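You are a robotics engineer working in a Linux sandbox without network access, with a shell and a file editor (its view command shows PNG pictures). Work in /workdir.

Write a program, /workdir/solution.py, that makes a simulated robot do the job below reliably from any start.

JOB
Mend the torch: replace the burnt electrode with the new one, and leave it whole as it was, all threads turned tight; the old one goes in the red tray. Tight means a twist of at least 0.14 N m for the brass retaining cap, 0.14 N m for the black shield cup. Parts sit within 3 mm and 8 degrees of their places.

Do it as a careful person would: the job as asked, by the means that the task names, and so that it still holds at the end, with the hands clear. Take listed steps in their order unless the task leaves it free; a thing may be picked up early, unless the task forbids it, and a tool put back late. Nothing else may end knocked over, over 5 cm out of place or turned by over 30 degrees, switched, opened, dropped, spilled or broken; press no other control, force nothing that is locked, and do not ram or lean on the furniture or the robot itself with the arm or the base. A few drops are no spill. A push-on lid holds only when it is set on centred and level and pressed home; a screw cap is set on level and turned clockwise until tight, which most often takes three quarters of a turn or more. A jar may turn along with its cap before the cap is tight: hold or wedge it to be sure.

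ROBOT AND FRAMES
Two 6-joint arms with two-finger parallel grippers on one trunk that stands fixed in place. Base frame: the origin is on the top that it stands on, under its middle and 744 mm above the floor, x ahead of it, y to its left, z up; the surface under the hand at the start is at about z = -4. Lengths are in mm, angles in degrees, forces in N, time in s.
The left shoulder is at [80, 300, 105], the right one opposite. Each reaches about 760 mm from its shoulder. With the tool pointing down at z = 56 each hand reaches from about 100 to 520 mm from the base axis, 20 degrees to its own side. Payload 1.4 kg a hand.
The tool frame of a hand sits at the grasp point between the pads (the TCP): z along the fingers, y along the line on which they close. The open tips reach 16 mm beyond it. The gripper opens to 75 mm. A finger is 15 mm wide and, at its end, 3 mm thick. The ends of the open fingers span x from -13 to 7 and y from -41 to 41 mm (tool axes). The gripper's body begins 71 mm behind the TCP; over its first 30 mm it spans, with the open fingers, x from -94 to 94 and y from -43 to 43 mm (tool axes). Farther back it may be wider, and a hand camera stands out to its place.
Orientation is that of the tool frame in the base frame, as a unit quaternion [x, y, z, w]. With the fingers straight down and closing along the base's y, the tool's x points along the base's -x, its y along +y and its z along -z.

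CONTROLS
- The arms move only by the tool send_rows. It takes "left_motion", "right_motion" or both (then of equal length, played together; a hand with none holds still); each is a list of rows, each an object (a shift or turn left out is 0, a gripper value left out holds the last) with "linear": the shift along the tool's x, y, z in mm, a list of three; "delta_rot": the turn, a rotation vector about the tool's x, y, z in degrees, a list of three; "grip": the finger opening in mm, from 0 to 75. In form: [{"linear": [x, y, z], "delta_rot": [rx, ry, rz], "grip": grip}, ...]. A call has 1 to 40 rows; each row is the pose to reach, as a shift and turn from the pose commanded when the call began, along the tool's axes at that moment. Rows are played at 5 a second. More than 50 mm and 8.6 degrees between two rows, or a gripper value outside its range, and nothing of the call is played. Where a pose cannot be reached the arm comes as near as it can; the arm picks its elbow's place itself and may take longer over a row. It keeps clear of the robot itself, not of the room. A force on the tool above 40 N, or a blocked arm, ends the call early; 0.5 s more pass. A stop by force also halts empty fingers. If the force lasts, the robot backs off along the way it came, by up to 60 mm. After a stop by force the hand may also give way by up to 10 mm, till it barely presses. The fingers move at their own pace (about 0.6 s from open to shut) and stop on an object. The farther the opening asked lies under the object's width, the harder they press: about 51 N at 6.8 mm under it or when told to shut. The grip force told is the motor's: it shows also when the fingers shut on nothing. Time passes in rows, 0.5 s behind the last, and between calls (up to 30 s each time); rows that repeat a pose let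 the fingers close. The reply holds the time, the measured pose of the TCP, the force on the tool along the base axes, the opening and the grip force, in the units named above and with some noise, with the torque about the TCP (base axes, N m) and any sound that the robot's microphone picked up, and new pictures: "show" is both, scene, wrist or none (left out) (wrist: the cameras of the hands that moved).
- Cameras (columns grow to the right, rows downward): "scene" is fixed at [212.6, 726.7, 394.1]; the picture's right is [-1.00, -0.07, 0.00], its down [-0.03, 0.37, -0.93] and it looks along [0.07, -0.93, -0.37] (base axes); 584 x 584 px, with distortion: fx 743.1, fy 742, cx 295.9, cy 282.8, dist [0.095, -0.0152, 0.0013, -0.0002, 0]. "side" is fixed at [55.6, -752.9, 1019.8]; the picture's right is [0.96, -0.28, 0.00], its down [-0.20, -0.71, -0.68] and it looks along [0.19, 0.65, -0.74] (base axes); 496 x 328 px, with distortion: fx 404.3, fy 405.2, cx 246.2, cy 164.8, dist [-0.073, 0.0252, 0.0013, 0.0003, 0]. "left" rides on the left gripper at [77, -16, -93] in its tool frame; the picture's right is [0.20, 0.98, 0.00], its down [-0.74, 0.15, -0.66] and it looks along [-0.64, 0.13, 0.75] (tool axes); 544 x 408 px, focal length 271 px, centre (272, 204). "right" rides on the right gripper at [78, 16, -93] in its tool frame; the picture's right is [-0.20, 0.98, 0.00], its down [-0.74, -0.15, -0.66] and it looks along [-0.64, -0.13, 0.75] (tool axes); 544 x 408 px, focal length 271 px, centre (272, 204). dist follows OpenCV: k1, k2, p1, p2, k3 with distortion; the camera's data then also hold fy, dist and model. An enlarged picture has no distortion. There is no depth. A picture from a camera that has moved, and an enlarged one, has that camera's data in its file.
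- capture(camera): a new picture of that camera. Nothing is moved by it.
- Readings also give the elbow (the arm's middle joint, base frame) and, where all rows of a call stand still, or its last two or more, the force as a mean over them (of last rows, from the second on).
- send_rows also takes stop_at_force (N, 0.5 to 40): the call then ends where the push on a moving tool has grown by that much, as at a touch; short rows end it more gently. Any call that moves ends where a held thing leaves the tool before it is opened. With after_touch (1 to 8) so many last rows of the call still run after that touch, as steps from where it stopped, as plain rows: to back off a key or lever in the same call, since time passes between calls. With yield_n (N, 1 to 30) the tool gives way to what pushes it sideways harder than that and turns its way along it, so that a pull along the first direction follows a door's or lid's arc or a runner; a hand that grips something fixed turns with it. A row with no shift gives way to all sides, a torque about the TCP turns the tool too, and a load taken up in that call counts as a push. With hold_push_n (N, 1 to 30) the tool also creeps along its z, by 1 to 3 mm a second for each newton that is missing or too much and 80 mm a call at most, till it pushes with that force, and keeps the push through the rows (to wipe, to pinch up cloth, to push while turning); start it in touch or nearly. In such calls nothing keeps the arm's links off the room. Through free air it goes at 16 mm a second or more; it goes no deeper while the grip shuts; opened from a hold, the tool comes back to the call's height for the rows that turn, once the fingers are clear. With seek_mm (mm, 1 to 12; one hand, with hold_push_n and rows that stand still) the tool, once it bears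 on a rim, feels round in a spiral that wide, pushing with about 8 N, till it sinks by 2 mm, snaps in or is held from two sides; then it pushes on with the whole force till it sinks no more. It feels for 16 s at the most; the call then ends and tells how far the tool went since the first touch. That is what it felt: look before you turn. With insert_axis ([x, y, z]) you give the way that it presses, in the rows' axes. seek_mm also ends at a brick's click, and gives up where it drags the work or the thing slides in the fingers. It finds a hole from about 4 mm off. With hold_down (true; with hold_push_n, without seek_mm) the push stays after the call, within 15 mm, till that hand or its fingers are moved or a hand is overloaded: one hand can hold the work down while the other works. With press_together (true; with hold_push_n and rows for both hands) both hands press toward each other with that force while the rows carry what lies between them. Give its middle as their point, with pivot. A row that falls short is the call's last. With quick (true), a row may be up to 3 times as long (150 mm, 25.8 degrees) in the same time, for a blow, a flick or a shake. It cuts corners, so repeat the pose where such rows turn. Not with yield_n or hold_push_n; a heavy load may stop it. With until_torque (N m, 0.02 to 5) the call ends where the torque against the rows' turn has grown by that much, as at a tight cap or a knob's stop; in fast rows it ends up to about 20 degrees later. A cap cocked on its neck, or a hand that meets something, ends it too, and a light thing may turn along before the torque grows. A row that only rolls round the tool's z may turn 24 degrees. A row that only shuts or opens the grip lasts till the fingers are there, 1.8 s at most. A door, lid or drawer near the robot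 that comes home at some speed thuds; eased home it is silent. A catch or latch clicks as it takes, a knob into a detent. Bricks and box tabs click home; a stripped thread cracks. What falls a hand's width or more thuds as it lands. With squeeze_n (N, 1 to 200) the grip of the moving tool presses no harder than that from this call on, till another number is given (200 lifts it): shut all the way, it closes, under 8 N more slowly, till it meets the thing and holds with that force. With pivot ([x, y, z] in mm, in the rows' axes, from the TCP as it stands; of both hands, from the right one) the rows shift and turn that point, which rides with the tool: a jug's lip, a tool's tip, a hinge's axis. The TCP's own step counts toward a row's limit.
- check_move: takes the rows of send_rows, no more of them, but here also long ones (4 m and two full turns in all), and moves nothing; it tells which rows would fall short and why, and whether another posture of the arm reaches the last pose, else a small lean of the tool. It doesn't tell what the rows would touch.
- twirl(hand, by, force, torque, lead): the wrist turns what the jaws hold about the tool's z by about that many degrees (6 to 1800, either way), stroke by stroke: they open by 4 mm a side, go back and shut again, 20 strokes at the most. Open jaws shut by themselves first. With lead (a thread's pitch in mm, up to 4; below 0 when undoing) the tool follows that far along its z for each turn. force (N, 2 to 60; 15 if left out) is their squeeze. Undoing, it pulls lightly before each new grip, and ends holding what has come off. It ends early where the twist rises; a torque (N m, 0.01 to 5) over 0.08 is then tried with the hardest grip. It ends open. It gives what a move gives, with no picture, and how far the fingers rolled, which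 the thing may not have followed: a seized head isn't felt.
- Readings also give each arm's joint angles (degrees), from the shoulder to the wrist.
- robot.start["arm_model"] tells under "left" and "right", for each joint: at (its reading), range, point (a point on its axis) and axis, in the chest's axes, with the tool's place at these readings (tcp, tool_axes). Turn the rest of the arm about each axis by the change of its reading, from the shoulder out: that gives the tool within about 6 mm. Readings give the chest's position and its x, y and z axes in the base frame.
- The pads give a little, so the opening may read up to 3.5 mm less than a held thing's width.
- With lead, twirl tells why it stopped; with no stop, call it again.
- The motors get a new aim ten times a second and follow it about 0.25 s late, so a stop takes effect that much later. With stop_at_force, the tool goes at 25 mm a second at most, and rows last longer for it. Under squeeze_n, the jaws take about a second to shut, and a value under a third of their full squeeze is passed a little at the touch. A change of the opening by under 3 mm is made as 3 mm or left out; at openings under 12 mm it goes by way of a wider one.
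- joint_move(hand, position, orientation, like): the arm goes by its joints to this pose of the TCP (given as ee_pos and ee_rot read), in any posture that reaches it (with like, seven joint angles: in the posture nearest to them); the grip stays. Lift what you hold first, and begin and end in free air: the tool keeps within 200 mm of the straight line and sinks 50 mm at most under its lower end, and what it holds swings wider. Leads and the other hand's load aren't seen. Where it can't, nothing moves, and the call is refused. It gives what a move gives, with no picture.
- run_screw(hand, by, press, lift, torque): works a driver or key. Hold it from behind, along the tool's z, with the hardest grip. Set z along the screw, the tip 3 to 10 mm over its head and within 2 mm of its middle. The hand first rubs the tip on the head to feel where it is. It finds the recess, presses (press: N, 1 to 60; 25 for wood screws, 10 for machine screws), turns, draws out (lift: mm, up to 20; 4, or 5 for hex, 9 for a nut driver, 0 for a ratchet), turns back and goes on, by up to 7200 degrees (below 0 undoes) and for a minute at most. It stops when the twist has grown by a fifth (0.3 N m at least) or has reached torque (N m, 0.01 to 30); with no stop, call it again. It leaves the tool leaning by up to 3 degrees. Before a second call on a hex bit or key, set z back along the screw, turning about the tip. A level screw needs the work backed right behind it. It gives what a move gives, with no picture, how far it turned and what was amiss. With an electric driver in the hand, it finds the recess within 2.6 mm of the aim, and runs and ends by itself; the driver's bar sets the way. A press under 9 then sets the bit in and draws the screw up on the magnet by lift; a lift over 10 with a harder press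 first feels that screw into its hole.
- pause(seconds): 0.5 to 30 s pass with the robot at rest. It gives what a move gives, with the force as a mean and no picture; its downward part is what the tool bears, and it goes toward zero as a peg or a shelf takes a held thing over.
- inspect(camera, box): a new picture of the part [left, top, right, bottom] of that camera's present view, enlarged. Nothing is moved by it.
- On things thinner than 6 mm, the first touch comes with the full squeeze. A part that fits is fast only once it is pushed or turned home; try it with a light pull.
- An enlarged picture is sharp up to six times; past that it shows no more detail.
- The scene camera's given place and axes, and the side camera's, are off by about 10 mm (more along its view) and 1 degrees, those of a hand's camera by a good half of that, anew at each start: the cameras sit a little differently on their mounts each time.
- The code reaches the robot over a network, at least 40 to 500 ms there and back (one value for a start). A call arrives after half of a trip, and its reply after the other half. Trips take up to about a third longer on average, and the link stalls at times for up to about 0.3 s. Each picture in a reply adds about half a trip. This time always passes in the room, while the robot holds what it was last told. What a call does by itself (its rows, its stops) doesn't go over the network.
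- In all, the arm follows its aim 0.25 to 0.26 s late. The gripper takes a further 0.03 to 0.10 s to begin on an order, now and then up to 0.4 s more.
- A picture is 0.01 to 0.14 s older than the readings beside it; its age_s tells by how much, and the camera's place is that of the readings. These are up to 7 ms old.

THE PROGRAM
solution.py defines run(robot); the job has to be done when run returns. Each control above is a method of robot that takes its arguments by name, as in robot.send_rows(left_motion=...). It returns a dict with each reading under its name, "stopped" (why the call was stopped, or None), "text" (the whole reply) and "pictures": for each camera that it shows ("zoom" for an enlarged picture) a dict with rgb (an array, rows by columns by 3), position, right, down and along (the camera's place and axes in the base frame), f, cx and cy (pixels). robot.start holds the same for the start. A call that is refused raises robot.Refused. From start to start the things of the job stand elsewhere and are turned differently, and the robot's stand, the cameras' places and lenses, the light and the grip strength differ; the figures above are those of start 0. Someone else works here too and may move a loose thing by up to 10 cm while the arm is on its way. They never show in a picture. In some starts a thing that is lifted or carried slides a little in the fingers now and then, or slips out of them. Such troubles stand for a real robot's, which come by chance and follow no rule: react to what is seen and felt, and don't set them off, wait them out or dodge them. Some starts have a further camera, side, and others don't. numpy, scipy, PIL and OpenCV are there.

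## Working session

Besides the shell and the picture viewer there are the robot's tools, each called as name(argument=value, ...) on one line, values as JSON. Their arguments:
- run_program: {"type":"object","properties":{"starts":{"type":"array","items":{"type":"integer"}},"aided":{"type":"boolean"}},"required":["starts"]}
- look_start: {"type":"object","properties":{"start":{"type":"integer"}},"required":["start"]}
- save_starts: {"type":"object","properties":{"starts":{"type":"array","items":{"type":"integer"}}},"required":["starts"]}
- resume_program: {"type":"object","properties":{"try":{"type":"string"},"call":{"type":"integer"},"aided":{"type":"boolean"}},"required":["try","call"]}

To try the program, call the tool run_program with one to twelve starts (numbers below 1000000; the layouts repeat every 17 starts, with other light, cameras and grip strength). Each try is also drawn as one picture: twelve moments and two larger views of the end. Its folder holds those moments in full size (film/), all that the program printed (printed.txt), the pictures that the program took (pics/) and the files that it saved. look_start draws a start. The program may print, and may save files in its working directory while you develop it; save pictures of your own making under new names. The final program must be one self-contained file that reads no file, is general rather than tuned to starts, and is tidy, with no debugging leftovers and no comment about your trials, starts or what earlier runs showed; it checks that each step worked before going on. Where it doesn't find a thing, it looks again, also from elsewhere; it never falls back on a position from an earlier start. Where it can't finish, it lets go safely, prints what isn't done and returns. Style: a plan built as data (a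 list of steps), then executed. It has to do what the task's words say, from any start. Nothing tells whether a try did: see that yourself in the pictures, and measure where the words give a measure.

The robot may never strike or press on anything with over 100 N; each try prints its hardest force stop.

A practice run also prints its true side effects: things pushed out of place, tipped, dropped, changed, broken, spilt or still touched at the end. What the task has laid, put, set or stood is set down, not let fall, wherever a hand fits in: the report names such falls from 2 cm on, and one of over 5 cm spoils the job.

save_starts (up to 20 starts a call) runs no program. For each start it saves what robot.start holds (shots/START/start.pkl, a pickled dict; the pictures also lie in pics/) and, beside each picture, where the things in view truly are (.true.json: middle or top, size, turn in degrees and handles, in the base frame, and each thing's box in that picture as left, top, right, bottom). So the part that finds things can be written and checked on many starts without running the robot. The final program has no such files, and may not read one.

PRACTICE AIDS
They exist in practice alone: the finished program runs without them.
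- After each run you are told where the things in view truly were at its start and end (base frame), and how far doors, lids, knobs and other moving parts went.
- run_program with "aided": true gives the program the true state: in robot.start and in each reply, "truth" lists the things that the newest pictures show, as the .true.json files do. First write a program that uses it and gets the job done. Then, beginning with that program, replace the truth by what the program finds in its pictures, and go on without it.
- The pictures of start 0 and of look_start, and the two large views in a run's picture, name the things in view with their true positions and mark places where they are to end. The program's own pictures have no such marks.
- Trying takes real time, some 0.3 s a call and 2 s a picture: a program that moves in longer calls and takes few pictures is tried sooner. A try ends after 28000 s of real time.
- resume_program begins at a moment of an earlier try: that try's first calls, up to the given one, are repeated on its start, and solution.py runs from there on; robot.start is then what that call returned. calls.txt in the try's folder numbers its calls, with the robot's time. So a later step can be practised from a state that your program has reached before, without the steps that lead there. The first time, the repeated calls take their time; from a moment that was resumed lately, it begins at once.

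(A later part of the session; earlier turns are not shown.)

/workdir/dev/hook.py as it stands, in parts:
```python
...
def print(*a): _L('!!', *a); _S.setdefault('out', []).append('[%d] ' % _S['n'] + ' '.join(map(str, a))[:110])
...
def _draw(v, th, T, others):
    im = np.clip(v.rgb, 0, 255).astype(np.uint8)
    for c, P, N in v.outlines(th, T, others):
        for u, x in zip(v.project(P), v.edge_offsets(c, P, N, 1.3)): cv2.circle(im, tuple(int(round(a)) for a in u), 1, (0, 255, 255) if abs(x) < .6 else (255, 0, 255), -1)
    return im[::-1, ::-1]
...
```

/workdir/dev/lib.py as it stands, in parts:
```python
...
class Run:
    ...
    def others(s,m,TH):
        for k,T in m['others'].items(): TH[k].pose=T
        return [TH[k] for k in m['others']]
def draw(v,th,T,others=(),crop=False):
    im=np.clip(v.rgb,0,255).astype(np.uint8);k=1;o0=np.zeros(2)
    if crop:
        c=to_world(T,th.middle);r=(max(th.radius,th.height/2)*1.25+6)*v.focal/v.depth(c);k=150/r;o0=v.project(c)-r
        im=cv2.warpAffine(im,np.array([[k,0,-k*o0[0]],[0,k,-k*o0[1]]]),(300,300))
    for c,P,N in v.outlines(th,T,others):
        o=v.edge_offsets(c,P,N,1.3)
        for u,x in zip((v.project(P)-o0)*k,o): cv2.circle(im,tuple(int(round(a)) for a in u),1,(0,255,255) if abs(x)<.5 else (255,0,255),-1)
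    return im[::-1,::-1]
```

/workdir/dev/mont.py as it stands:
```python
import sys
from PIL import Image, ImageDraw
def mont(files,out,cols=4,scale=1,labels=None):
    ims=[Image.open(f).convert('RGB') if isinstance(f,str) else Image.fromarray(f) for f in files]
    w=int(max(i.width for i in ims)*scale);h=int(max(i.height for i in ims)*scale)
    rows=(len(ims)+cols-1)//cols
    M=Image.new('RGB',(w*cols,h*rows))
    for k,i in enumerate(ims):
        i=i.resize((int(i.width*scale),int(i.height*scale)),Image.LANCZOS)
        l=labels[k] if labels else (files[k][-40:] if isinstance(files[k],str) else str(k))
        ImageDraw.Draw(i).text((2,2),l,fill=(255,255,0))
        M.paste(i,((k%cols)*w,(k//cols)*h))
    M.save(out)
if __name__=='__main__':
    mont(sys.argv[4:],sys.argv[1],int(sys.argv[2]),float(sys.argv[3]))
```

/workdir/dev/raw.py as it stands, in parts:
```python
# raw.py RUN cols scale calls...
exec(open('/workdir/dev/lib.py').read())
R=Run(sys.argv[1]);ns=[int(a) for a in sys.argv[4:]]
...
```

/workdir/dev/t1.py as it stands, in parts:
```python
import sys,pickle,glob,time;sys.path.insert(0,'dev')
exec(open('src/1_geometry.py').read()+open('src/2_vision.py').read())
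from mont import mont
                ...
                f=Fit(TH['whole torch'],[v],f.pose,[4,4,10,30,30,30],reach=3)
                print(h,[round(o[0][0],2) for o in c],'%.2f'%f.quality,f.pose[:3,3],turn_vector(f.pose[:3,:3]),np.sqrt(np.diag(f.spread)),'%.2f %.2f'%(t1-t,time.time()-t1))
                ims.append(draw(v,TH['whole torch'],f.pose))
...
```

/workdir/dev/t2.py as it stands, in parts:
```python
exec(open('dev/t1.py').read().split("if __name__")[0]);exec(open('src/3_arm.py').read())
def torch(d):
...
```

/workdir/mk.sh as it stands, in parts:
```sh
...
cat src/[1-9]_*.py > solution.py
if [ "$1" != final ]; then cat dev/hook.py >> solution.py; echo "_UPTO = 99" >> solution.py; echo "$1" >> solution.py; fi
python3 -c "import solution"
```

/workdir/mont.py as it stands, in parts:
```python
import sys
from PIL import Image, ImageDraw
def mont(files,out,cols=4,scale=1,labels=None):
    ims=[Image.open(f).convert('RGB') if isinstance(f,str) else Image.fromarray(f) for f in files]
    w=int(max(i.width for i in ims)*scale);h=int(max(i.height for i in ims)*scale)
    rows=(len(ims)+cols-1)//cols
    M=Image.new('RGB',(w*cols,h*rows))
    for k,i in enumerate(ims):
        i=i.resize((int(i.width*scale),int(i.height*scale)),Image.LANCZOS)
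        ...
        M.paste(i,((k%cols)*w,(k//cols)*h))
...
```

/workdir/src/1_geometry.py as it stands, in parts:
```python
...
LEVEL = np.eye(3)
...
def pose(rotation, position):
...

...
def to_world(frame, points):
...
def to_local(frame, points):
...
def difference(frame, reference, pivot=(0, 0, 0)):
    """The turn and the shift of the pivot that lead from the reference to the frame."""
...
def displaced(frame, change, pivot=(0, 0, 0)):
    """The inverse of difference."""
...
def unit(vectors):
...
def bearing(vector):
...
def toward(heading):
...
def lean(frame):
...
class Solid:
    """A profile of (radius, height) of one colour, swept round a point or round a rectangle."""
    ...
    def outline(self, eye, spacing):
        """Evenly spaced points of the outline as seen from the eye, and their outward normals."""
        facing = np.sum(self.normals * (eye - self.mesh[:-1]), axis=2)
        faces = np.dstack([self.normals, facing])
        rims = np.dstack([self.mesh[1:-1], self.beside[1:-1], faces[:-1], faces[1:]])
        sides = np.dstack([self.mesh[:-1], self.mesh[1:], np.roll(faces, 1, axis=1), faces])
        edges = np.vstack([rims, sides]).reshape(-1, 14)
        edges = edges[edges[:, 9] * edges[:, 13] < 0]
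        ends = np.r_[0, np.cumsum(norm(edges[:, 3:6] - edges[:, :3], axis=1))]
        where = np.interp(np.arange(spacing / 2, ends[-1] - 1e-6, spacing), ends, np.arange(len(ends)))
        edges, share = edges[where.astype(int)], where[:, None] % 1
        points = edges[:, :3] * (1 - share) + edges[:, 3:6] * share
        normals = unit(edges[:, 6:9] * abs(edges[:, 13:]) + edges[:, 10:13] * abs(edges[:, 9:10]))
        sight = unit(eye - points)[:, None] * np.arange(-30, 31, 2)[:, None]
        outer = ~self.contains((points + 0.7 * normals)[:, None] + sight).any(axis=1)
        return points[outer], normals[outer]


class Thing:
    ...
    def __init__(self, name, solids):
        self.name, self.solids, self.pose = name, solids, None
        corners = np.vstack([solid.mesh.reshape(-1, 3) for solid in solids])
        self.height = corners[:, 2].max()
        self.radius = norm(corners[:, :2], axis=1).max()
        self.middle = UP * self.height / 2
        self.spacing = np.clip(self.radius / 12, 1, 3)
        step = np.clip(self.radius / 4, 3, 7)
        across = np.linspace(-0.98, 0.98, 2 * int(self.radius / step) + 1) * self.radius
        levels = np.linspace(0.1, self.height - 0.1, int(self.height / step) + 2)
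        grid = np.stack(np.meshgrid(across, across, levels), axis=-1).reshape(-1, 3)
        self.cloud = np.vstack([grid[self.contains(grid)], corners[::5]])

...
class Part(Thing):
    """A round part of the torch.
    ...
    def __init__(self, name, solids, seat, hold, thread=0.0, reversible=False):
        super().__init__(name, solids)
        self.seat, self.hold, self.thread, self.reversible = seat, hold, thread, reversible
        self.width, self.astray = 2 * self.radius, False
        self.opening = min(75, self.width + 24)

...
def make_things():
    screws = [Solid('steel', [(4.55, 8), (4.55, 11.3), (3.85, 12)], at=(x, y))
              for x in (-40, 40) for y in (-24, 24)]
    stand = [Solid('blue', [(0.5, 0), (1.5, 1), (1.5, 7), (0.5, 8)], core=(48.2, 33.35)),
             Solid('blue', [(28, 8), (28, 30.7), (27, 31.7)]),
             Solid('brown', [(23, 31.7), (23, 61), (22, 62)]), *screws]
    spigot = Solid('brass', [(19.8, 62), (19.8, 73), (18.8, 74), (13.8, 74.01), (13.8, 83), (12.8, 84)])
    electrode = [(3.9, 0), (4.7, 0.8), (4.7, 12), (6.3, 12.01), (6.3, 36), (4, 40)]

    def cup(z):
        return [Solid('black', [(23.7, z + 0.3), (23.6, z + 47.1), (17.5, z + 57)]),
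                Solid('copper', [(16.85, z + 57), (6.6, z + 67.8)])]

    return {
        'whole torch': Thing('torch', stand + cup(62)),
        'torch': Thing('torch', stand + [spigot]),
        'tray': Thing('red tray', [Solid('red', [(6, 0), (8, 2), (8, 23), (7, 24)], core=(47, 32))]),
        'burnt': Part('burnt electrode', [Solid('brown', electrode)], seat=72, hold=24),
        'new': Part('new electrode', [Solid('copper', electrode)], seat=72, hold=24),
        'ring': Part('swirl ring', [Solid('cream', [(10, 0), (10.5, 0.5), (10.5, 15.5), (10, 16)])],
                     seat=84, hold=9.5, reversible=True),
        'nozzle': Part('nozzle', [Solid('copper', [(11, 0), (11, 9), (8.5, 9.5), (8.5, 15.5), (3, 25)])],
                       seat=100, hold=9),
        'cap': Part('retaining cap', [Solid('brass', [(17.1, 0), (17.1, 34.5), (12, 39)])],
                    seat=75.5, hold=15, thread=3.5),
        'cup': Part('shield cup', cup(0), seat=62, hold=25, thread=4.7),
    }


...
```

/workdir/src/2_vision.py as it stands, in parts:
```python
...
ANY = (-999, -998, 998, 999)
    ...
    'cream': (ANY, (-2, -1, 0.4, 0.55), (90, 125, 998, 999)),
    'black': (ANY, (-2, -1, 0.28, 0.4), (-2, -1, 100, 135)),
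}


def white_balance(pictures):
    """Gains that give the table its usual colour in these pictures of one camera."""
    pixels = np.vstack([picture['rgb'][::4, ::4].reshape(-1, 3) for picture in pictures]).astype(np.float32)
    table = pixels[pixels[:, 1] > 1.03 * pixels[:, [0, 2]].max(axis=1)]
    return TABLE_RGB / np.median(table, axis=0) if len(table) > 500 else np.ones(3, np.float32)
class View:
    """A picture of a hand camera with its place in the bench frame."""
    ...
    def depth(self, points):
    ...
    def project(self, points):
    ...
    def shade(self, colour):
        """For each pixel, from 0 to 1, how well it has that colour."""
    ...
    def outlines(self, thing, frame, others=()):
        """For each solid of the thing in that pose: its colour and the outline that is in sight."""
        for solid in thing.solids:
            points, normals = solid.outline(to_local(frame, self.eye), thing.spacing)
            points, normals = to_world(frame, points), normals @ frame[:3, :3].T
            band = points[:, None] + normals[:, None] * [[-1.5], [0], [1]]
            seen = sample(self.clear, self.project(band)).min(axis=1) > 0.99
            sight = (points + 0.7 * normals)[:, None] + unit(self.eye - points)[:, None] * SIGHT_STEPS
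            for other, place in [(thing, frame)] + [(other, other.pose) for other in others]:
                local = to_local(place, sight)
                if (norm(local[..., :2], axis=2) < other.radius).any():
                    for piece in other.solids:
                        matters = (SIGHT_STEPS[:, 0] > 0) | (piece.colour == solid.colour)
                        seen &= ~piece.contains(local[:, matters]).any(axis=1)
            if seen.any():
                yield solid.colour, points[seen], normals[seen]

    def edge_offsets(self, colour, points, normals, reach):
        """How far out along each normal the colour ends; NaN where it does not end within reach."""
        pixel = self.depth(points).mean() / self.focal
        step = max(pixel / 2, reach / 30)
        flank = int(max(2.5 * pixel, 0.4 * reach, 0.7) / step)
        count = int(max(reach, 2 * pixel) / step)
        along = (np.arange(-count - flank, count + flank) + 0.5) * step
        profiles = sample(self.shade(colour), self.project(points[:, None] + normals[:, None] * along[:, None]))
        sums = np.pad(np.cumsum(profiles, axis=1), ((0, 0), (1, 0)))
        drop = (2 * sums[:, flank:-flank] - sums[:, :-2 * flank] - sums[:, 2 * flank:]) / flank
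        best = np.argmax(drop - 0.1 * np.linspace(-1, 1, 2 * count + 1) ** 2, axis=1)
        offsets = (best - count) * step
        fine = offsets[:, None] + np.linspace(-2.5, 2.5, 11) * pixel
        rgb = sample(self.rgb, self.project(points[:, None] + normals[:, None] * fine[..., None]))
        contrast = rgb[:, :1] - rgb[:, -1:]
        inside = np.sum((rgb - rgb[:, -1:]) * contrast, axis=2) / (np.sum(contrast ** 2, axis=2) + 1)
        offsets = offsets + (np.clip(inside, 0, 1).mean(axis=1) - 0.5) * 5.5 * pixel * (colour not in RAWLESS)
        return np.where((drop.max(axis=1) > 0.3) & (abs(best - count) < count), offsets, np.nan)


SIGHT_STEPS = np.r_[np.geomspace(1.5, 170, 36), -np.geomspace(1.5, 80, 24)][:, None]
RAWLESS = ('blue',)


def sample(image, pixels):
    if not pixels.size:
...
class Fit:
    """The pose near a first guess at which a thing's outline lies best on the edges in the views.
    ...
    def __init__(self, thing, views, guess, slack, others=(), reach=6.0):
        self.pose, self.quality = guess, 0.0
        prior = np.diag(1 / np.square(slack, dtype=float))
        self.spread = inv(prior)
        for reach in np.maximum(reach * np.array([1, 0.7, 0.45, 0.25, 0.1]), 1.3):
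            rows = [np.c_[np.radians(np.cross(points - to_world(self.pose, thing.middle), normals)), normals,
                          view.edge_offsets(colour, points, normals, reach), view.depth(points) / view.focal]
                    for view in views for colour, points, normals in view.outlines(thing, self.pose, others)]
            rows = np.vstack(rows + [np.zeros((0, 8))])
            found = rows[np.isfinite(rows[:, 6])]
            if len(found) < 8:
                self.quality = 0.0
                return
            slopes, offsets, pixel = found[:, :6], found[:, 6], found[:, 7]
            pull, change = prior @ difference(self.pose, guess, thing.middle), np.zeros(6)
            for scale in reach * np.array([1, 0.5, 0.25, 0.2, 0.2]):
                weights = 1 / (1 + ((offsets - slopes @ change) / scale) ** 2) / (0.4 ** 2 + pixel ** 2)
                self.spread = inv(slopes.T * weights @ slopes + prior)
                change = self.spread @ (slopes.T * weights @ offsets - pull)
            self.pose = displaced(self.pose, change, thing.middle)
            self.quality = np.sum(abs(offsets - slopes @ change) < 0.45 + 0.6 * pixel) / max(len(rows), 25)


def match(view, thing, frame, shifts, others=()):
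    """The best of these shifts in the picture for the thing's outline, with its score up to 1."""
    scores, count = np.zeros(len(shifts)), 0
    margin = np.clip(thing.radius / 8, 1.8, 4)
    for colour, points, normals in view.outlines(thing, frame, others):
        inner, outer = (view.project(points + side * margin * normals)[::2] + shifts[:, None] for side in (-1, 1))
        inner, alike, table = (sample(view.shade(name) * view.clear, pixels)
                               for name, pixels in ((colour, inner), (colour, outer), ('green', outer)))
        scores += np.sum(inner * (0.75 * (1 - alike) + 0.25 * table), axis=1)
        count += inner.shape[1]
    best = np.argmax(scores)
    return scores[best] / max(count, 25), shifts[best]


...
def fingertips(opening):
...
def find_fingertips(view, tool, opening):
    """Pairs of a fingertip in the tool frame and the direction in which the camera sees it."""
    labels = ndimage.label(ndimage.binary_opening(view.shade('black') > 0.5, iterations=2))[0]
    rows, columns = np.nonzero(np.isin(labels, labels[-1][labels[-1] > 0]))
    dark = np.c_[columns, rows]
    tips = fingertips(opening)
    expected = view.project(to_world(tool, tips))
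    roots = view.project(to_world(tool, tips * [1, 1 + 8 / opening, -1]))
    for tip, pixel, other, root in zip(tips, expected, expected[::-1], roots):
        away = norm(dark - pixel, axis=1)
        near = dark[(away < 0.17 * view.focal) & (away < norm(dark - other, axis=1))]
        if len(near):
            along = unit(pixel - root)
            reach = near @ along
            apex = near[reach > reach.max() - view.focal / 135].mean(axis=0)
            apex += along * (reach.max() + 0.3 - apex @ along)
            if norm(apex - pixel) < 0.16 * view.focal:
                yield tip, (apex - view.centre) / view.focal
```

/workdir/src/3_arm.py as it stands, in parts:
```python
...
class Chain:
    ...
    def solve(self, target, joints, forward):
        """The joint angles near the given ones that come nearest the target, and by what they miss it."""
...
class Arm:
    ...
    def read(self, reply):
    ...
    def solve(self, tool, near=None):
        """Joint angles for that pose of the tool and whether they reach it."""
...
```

View /workdir/v/a.png

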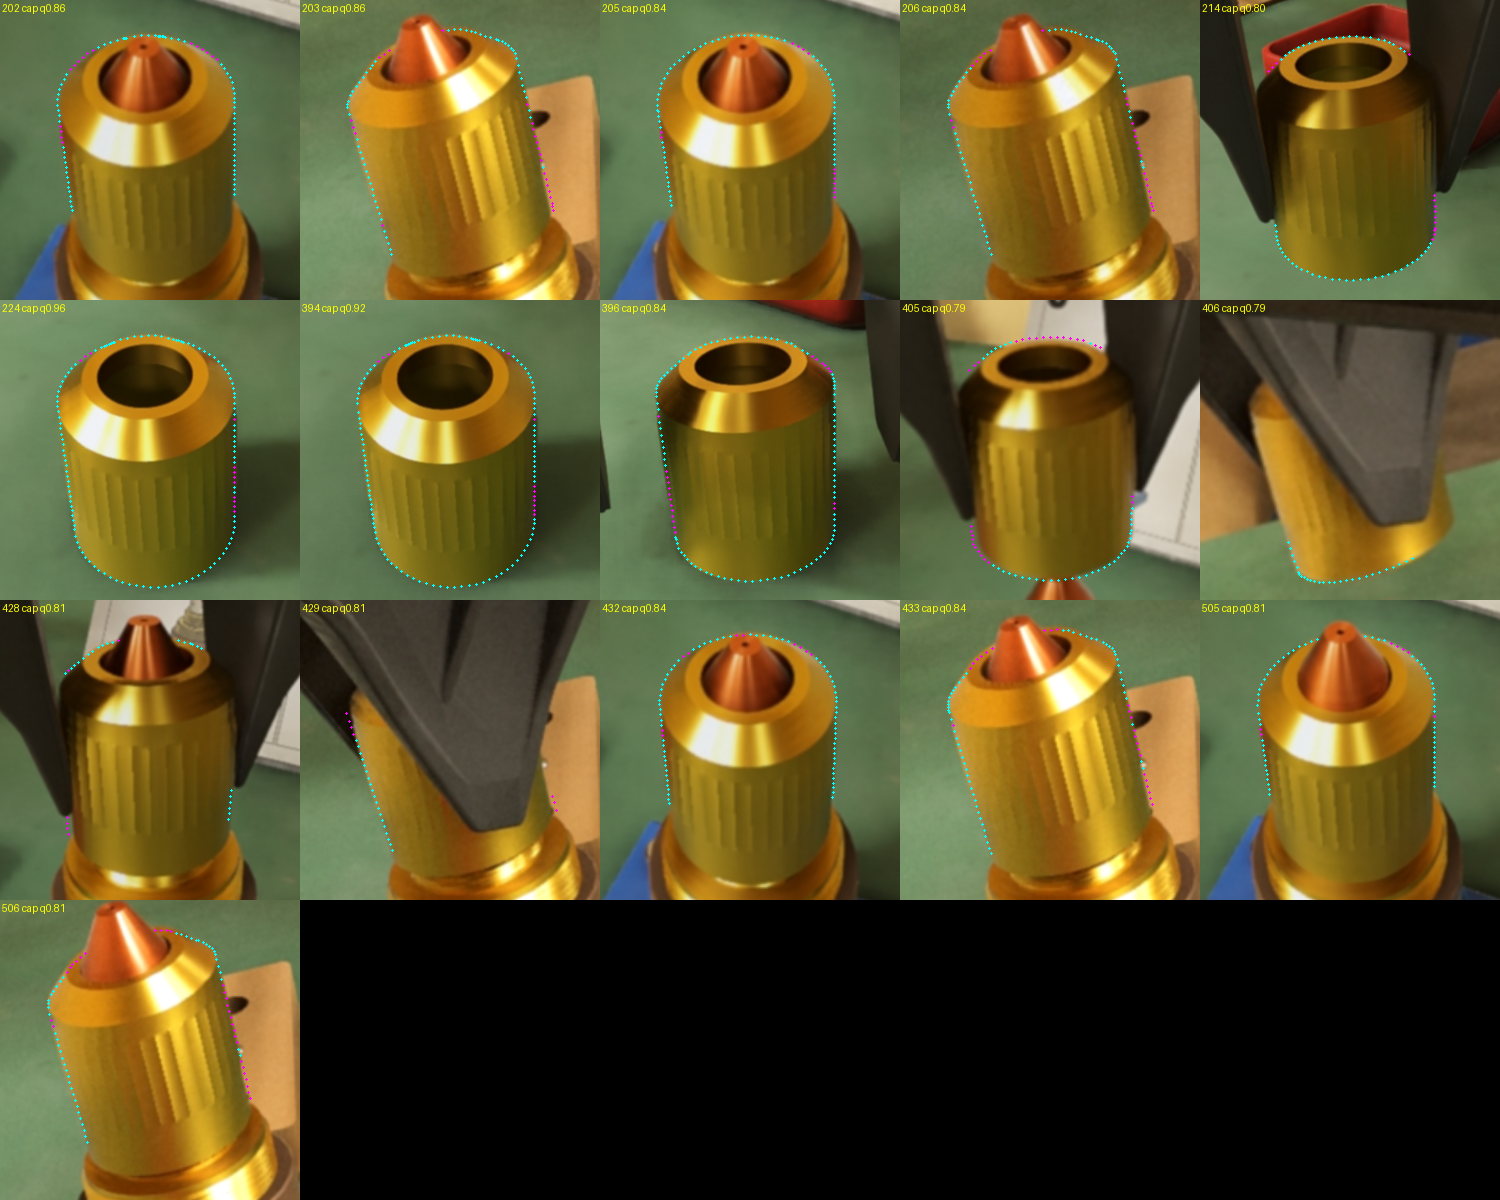

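```bash
cd /workdir && cp -r src /workdir/dev/src_v1 && python3 - <<'E'
import re
def sub(f,a,b):
    s=open(f).read();assert s.count(a)==1,(f,a,s.count(a));open(f,'w').write(s.replace(a,b))
g='src/1_geometry.py';v='src/2_vision.py'
sub(g,'''        """Evenly spaced points of the outline as seen from the eye, and their outward normals."""
        facing = np.sum(self.normals * (eye - self.mesh[:-1]), axis=2)''','''        """Evenly spaced points of the outline as seen from the eye, their outward normals, and
        whether the surface there is seen edge-on, so that it mirrors what lies behind it."""
        facing = np.sum(self.normals * unit(eye - self.mesh[:-1]), axis=2)''')
sub(g,'''        return points[outer], normals[outer]''','''        return points[outer], normals[outer], edges[outer][:, [9, 13]].max(axis=1) < 0.3''')
sub(v,'''            points, normals = solid.outline(''','''            points, normals, glancing = solid.outline(''')
sub(v,'''points[seen], normals[seen]
''','''points[seen], normals[seen], glancing[seen]
''')
sub(v,'''        prior = np.diag(1 / np.square(slack, dtype=float))
        self.spread = inv(prior)
''','''        prior = np.diag(1 / np.r_[slack, MIRROR_BAND] ** 2)
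''')
sub(v,'''normals)), normals,
                          view.edge_offsets(colour, points, normals, reach), view.depth(points) / view.focal]
                    for view in views for colour, points, normals in view.outlines(thing, self.pose, others)]
            rows = np.vstack(rows + [np.zeros((0, 8))])
            found = rows[np.isfinite(rows[:, 6])]''','''normals)), normals,
                          glancing, view.edge_offsets(colour, points, normals, reach), view.depth(points) / view.focal]
                    for view in views for colour, points, normals, glancing in view.outlines(thing, self.pose, others)]
            rows = np.vstack(rows + [np.zeros((0, 9))])
            found = rows[np.isfinite(rows[:, 7])]''')
sub(v,'''found[:, :6], found[:, 6], found[:, 7]
            pull, change = prior @ difference(self.pose, guess, thing.middle), np.zeros(6)''','''found[:, :7], found[:, 7], found[:, 8]
            pull, change = prior[:, :6] @ difference(self.pose, guess, thing.middle), np.zeros(7)''')
sub(v,'''                self.spread = inv(slopes.T * weights @ slopes + prior)
                change = self.spread @ (slopes.T * weights @ offsets - pull)
            self.pose = displaced(self.pose, change, thing.middle)''','''                spread = inv(slopes.T * weights @ slopes + prior)
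                change = spread @ (slopes.T * weights @ offsets - pull)
            self.pose, self.spread = displaced(self.pose, change[:6], thing.middle), spread[:6, :6]
            self.band = change[6]''')
sub(v,'''for colour, points, normals in view.outlines(thing, frame, others):''','''for colour, points, normals, _ in view.outlines(thing, frame, others):''')
sub(v,'''

SIGHT_STEPS = np.r_[np.geomspace(1.5, 170, 36), -np.geomspace(1.5, 80, 24)][:, None]
RAWLESS = ('blue',)
''','')
sub(v,'''    'black': (ANY, (-2, -1, 0.28, 0.4), (-2, -1, 100, 135)),
}
''','''    'black': (ANY, (-2, -1, 0.28, 0.4), (-2, -1, 100, 135)),
    'finger': (ANY, (-2, -1, 0.5, 0.65), (-2, -1, 100, 135)),
}
# Where a line of sight is tested, before and behind a point, for what hides it or blends with it.
SIGHT_STEPS = np.r_[np.geomspace(1.5, 170, 36), -np.geomspace(1.5, 80, 24)][:, None]
# How wide a band along a shiny outline may take on the colour of its background.
MIRROR_BAND = 0.5
''')
sub(v,'''        fine = offsets[:, None] + np.linspace(-2.5, 2.5, 11) * pixel
        rgb = sample(self.rgb, self.project(points[:, None] + normals[:, None] * fine[..., None]))
        contrast = rgb[:, :1] - rgb[:, -1:]
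        inside = np.sum((rgb - rgb[:, -1:]) * contrast, axis=2) / (np.sum(contrast ** 2, axis=2) + 1)
        offsets = offsets + (np.clip(inside, 0, 1).mean(axis=1) - 0.5) * 5.5 * pixel * (colour not in RAWLESS)
''','''        if colour != 'blue':
            fine = offsets[:, None] + np.linspace(-2.5, 2.5, 11) * pixel
            rgb = sample(self.rgb, self.project(points[:, None] + normals[:, None] * fine[..., None]))
            contrast = rgb[:, :1] - rgb[:, -1:]
            inside = np.sum((rgb - rgb[:, -1:]) * contrast, axis=2) / (np.sum(contrast ** 2, axis=2) + 1)
            offsets = offsets + (np.clip(inside, 0, 1).mean(axis=1) - 0.5) * 5.5 * pixel
''')
sub('dev/lib.py','for c,P,N in','for c,P,N,_ in')
sub('dev/hook.py','for c, P, N in','for c, P, N, _ in')
E
cat > dev/ed.py <<'E'
def sub(f,a,b):
    f={'g':'src/1_geometry.py','v':'src/2_vision.py','a':'src/3_arm.py','b':'src/4_bench.py','j':'src/5_job.py','h':'dev/hook.py'}.get(f,f)
    s=open('/workdir/'+f).read();assert s.count(a)==1,(f,a,s.count(a));open('/workdir/'+f,'w').write(s.replace(a,b))
E
cat > dev/t5.py <<'E'
# fit part dims on logged views: positions tied to torch axis / table
exec(open('/workdir/dev/lib.py').read())
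def mk(key,d):
    if key=='nozzle': return Part('n',[Solid('copper',[(d['r0'],0),(d['r0'],d['z0']),(d['r1'],d['z0']+.01),(d['r1'],d['z1']),(d['r2'],d['z2'])])],0,0)
    if key=='cap': return Part('n',[Solid('brass',[(d['r0'],0),(d['r0'],d['z1']),(d['r2'],d['z2'])])],0,0)
    if key=='ring': return Part('n',[Solid('cream',[(d['r0']-.5,0),(d['r0'],.5),(d['r0'],d['z1']-.5),(d['r0']-.5,d['z1'])])],0,0)
    if key in('new','burnt'): return Part('n',[Solid('copper' if key=='new' else 'brown',[(d['r0']-.3,0),(d['r0'],.3),(d['r0'],d['z0']),(d['r1'],d['z0']+.01),(d['r1'],d['z1']),(d['r2'],d['z2'])])],0,0)
    if key=='cup': return Part('n',[Solid('black',[(d['r0'],.3),(d['r1'],d['z1']),(d['r2'],d['z2'])]),Solid('copper',[(d['r3'],d['z2']),(d['r4'],d['z4'])])],0,0)
DD=dict(nozzle=dict(r0=11,z0=9,r1=8.5,z1=15.5,r2=3,z2=25),cap=dict(r0=17.1,z1=34,r2=12,z2=38.5),ring=dict(r0=10.5,z1=16),new=dict(r0=4.7,z0=12,r1=6.3,z1=36,r2=4,z2=40),burnt=dict(r0=4.7,z0=12,r1=6.3,z1=36,r2=4,z2=40),
  cup=dict(r0=23.7,r1=23.6,z1=47.1,r2=17.5,z2=57,r3=16.85,r4=6.6,z4=67.8))
runs=[Run(r) for r in sys.argv[2:]]
for key in sys.argv[1].split(','):
    d=DD[key];keys=list(d);TH=make_things()
    ms=[(R,m,R.views(m)) for R in runs for m in R.meas if m['thing']==key and m['guess'] is not None and m['q']>.5]
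    for R,m,vs in ms: m['P']=m['T']
    for it in range(4):
        th=mk(key,d);alts=[mk(key,{**d,k:d[k]+.3}) for k in keys];H=np.eye(len(keys))*3.;b=np.zeros(len(keys));Q=[]
        for R,m,vs in ms:
            oth=R.others(m,TH);tab=m['T'][2,3]<3
            guess=pose(LEVEL,m['P'][:3,3]*[1,1,0]) if tab else m['P'];sl=np.array([.3,.3,5,5,5,.7] if tab else [3,3,3,3,3,3.])
            f=Fit(th,vs,guess,sl,oth,reach=3);T=m['P']=f.pose;Q.append((f.quality,f.band));rows=[]
            if it==3: print('  ',m['n'],len(vs),'%.2f %.2f'%Q[-1],T[:3,3]-R.D['poses']['torch'][:3,3],'%.1f'%lean(T));continue
            for v in vs:
                eye=to_local(T,v.eye)
                for c,P,N,G in v.outlines(th,T,oth):
                    i=[s.colour for s in th.solids].index(c)
                    o=v.edge_offsets(c,P,N,1.3);Pl=to_local(T,P);Nl=N@T[:3,:3];J=np.zeros((len(P),len(keys)))
                    for k,a in enumerate(alts):
                        if np.allclose(a.solids[i].mesh,th.solids[i].mesh): continue
                        P2=a.solids[i].outline(eye,.3)[0];j=cKDTree(unit(P2-eye)).query(unit(Pl-eye))[1];J[:,k]=np.clip(((P2[j]-Pl)*Nl).sum(1)/.3,-1,1)
                    rows.append(np.c_[np.radians(np.cross(P-to_world(T,th.middle),N)),N,G,J,o]/np.sqrt(.16+(v.depth(P)/v.focal)**2)[:,None]/np.sqrt(1+((o-G*f.band)/.3)**2)[:,None])
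            A=np.vstack(rows);A=A[np.isfinite(A[:,-1])];s7=np.r_[sl,.5]
            A=np.vstack([A,np.c_[np.diag(1/s7),np.zeros((7,len(keys))),-np.r_[difference(T,guess,th.middle),0]/s7]])
            U=np.linalg.qr(A[:,:7])[0];J=A[:,7:-1]-U@(U.T@A[:,7:-1]);H+=J.T@J;b+=J.T@A[:,-1]
        if it<3:
            for k,x in zip(keys,np.linalg.solve(H,b)): d[k]+=x
        print(key,np.mean(Q,0),{k:round(float(x),2) for k,x in d.items()})
E
time python3 dev/t5.py nozzle,cap,ring,new,burnt,cup 12_12 12_3
```

```text
nozzle [ 0.84 -0.39] {'r0': 10.86, 'z0': 9.26, 'r1': 8.36, 'z1': 14.9, 'r2': 3.19, 'z2': 24.83}
nozzle [ 0.86 -0.28] {'r0': 10.79, 'z0': 9.42, 'r1': 8.41, 'z1': 14.45, 'r2': 3.2, 'z2': 24.82}
nozzle [ 0.86 -0.22] {'r0': 10.78, 'z0': 9.43, 'r1': 8.53, 'z1': 14.04, 'r2': 3.2, 'z2': 24.8}
   227 2 0.99 -0.10 [-0.66 -0.13 99.89] 0.5
   234 1 0.68 -0.09 [ -50.61 -136.13   45.55] 0.6
   244 1 0.83 -0.28 [ -54.49 -139.84   -0.19] 0.1
   364 1 0.85 -0.32 [ -54.01 -140.59   -0.13] 0.0
   366 1 0.85 -0.26 [ -54.42 -140.96   -0.38] 0.0
   366 2 0.85 -0.20 [ -53.27 -140.42   -1.17] 0.0
   376 2 0.87 -0.22 [ -1.59  -1.86 125.04] 1.7
   388 2 0.78 -0.19 [ 0.16  0.54 99.79] 0.7
   392 2 0.99 -0.11 [-0.1   0.35 99.87] 0.5
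nozzle [ 0.85 -0.2 ] {'r0': 10.78, 'z0': 9.43, 'r1': 8.53, 'z1': 14.04, 'r2': 3.2, 'z2': 24.8}
cap [ 0.88 -0.22] {'r0': 16.92, 'z1': 33.8, 'r2': 12.43, 'z2': 38.4}
cap [ 0.9  -0.08] {'r0': 16.9, 'z1': 33.44, 'r2': 12.36, 'z2': 38.31}
cap [ 0.89 -0.04] {'r0': 16.92, 'z1': 33.18, 'r2': 12.22, 'z2': 38.26}
   203 2 0.88 0.02 [-0.71 -0.14 78.66] 0.2
   206 2 0.86 0.01 [-0.77 -0.08 78.78] 0.3
   214 1 0.93 -0.38 [-133.67   22.49   52.05] 2.4
   224 1 0.95 0.06 [-136.89   25.24   -0.11] 0.1
   394 1 0.92 0.02 [-135.64   24.27   -0.47] 0.1
   396 1 0.85 -0.12 [-136.93   24.3    -0.47] 0.0
   396 2 0.72 -0.26 [-135.96   24.64   -0.73] 0.0
   406 2 0.99 -0.25 [ -1.72  -0.83 139.48] 0.2
   429 2 0.87 0.00 [-0.89  0.22 78.24] 2.6
   433 2 0.88 0.05 [-0.59 -0.35 78.73] 0.4
   506 2 0.88 0.11 [-0.57 -0.44 75.61] 0.6
   204 2 0.97 0.14 [-0.55  0.23 78.65] 0.5
   220 2 0.95 0.09 [-0.5   0.51 78.63] 1.0
cap [ 0.9  -0.04] {'r0': 16.92, 'z1': 33.18, 'r2': 12.22, 'z2': 38.26}
ring [ 0.91 -0.05] {'r0': 10.47, 'z1': 16.09}
ring [ 0.92 -0.04] {'r0': 10.47, 'z1': 16.12}
ring [ 0.92 -0.04] {'r0': 10.46, 'z1': 16.12}
   247 2 0.96 0.00 [-0.36  0.21 84.08] 1.3
   253 1 1.00 -0.01 [ -18.57 -222.59   45.29] 1.7
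   264 1 0.97 -0.11 [ -20.91 -220.39   -0.31] 0.1
   329 1 0.97 -0.07 [ -20.83 -219.67   -0.32] 0.0
   331 1 0.86 -0.27 [ -21.67 -219.45   -0.52] 0.0
   331 2 0.90 0.05 [ -19.77 -219.6    -1.61] 0.1
   341 2 0.75 0.07 [ -2.6   -0.57 126.09] 1.5
   358 2 0.93 0.02 [ 0.71 -0.34 84.32] 0.5
   362 2 0.96 0.00 [ 0.61  0.02 84.11] 1.5
ring [ 0.92 -0.03] {'r0': 10.46, 'z1': 16.12}
new [ 0.85 -0.02] {'r0': 4.61, 'z0': 11.58, 'r1': 6.24, 'z1': 35.43, 'r2': 4.08, 'z2': 39.71}
new [0.86 0.03] {'r0': 4.57, 'z0': 11.3, 'r1': 6.21, 'z1': 34.97, 'r2': 4.14, 'z2': 39.52}
new [0.88 0.06] {'r0': 4.55, 'z0': 11.1, 'r1': 6.2, 'z1': 34.74, 'r2': 4.14, 'z2': 39.4}
   296 1 0.89 0.10 [109.9  -68.59  -0.03] 0.0
   298 1 0.83 0.07 [109.28 -67.79  -0.17] 0.1
   298 2 0.72 -0.14 [109.61 -67.89  -0.29] 0.2
   308 2 0.98 0.14 [-1.   -0.01 98.89] 0.2
   322 2 0.76 0.16 [-0.   -0.31 72.1 ] 2.5
   327 2 0.91 0.14 [-0.14 -0.28 72.7 ] 0.2
new [0.85 0.08] {'r0': 4.55, 'z0': 11.1, 'r1': 6.2, 'z1': 34.74, 'r2': 4.14, 'z2': 39.4}
burnt [0.98 0.05] {'r0': 4.65, 'z0': 12.05, 'r1': 6.27, 'z1': 35.88, 'r2': 4.23, 'z2': 39.97}
burnt [0.98 0.07] {'r0': 4.67, 'z0': 11.96, 'r1': 6.27, 'z1': 35.77, 'r2': 4.28, 'z2': 39.92}
burnt [0.99 0.05] {'r0': 4.68, 'z0': 11.9, 'r1': 6.26, 'z1': 35.73, 'r2': 4.29, 'z2': 39.86}
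   274 2 1.00 0.05 [-0.29  0.41 72.12] 0.1
   282 1 0.98 0.06 [-30.66 148.02  49.9 ] 5.1
   293 1 0.97 0.02 [-26.9  145.15   5.9 ] 2.8
burnt [0.98 0.04] {'r0': 4.68, 'z0': 11.9, 'r1': 6.26, 'z1': 35.73, 'r2': 4.29, 'z2': 39.86}
cup [ 0.8  -0.08] {'r0': 23.77, 'r1': 23.63, 'z1': 46.89, 'r2': 17.54, 'z2': 57.05, 'r3': 16.89, 'r4': 6.74, 'z4': 67.68}
cup [ 0.8 -0.1] {'r0': 23.78, 'r1': 23.65, 'z1': 46.82, 'r2': 17.52, 'z2': 57.09, 'r3': 16.91, 'r4': 6.79, 'z4': 67.64}
cup [ 0.79 -0.12] {'r0': 23.8, 'r1': 23.66, 'z1': 46.78, 'r2': 17.53, 'z2': 57.1, 'r3': 16.91, 'r4': 6.83, 'z4': 67.62}
   134 2 0.85 -0.12 [-0.28  0.03 66.95] 0.6
   137 2 0.83 -0.11 [-0.26 -0.04 66.93] 0.6
   144 1 0.80 -0.06 [-94.37 -66.83  69.55] 1.1
   153 1 0.78 -0.02 [-94.58 -66.07  -0.43] 0.2
   508 1 0.81 -0.06 [-95.73 -65.27  -0.67] 0.3
   510 1 0.81 -0.17 [-95.51 -66.2   -0.49] 0.1
   510 2 0.74 -0.20 [-95.72 -65.51  -0.59] 0.2
   519 2 0.74 -0.32 [ -2.5   -0.93 136.65] 0.2
   549 2 0.86 -0.22 [-0.21 -0.22 66.62] 0.3
   553 2 0.84 -0.14 [-0.29  0.01 66.94] 0.5
   623 2 0.84 -0.13 [-0.15  0.14 62.3 ] 0.6
   134 2 0.79 -0.08 [-0.25 -0.08 66.75] 0.4
   137 2 0.72 -0.07 [-0.25  0.01 66.71] 0.5
   145 1 0.75 -0.08 [-99.39  23.4   71.58] 0.8
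   155 1 0.78 -0.10 [-97.53  23.36  -0.01] 0.2
cup [ 0.8  -0.13] {'r0': 23.8, 'r1': 23.66, 'z1': 46.78, 'r2': 17.53, 'z2': 57.1, 'r3': 16.91, 'r4': 6.83, 'z4': 67.62}
real	0m18.638s
user	0m18.366s
sys	0m0.473s
```

```bash
cd /workdir && python3 - <<'E'
exec(open('dev/ed.py').read())
sub('g',"[(3.9, 0), (4.7, 0.8), (4.7, 12), (6.3, 12.01), (6.3, 36), (4, 40)]","[(4.35, 0), (4.65, 0.3), (4.65, 11.8), (6.25, 11.81), (6.25, 35.5), (4.2, 39.9)]")
sub('g',"[(11, 0), (11, 9), (8.5, 9.5), (8.5, 15.5), (3, 25)]","[(10.8, 0), (10.8, 9.4), (8.6, 9.41), (8.6, 13.8), (3.2, 24.9)]")
sub('g',"[(17.1, 0), (17.1, 34.5), (12, 39)]","[(17, 0), (17, 33), (12.2, 38.2)]")
sub('g',"seat=75.5, hold=15, thread=3.5","seat=75.6, hold=15, thread=3.1")
sub('g',"self.name, self.solids, self.pose = name, solids, None","self.name, self.solids, self.pose, self.astray = name, solids, None, False")
sub('g',"self.width, self.astray = 2 * self.radius, False","self.width = 2 * self.radius")
sub('v',"view.shade('black') > 0.5","view.shade('finger') > 0.5")
sub('v',"""            if norm(apex - pixel) < 0.16 * view.focal:
""","""            beyond = apex + view.focal / 60 * np.array([[toward(bearing(along) + side)[:2] for side in (-60, 0, 60)]])
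            if norm(apex - pixel) < 0.16 * view.focal and sample(view.shade('green'), beyond).min() > 0.5:
""")
E
cat > dev/t6.py <<'E'
exec(open('/workdir/dev/lib.py').read())
ims=[];lab=[]
for name in sys.argv[1:]:
    R=Run(name);st=R.D['start']
    for i,(nm,kw,rep) in enumerate(R.rec[:60]):
        if nm=='inspect' and R.rec[i-1][1].get(kw['camera']+'_motion')==3:
            h=kw['camera'];k=h=='right';mount,err,g=R.D['cal'][k];p={**rep['pictures']['zoom'],'rgb':R.rgb(i+1)};w=rep[h+'_gripper_width']
            v=View(p,g,mount,[]);im=np.clip(v.rgb,0,255).astype(np.uint8);im[v.shade('finger')>.5,2]+=60;tm=displaced(mount,err[18:]);e=[]
            for t,u in find_fingertips(v,np.eye(4),w):
                cv2.circle(im,tuple((u*v.focal+v.centre).round().astype(int).tolist()),4,(255,0,0),1);l=to_local(tm,t);e.append('%.1f'%norm(l[:2]-u*l[2]))
            for u in v.project(fingertips(w)): cv2.circle(im,tuple(u.round().astype(int).tolist()),3,(255,255,0),1)
            ims.append(im[::-1,::-1]);lab.append('%d %s %s'%(i+1,h,e))
mont(ims,'/workdir/v/b.png',4,.7,lab)
E
python3 dev/t6.py 12_12 12_3
```

```text
Traceback (most recent call last):
  File "/workdir/dev/t6.py", line 7, in <module>
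    h=kw['camera'];k=h=='right';mount,err,g=R.D['cal'][k];p={**rep['pictures']['zoom'],'rgb':R.rgb(i+1)};w=rep[h+'_gripper_width']
                                                                                                           ~~~^^^^^^^^^^^^^^^^^^^^
KeyError: 'left_gripper_width'
```

View /workdir/v/b.png

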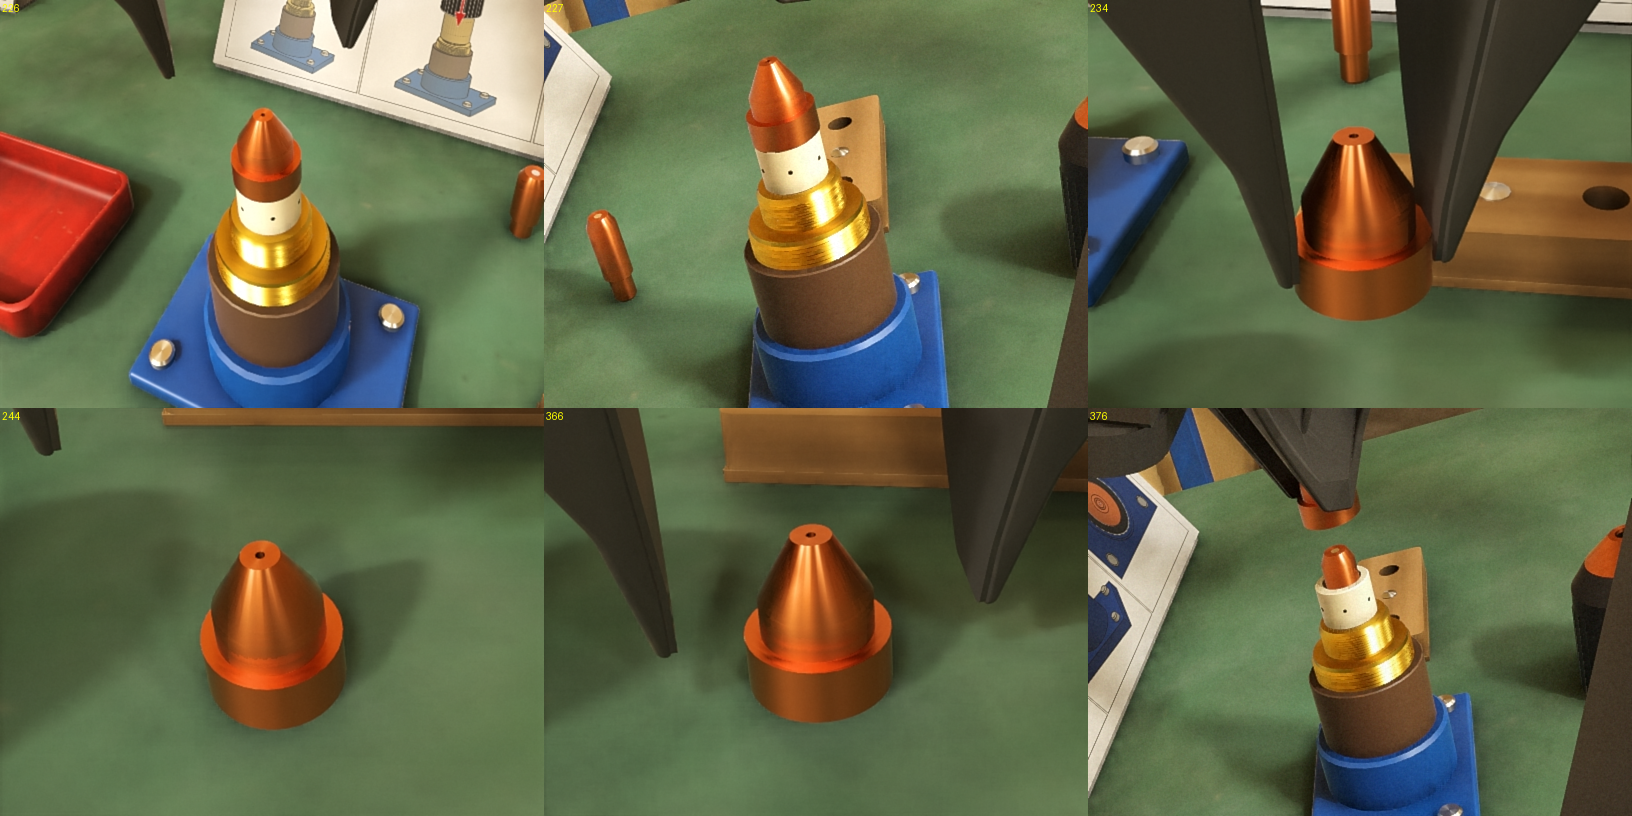

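```bash
cd /workdir && sed -i "s/w=rep\[h/w=R.rec[i-1][2][h/" dev/t6.py && python3 dev/t6.py 12_12 12_3
```

```text
(no output)
```

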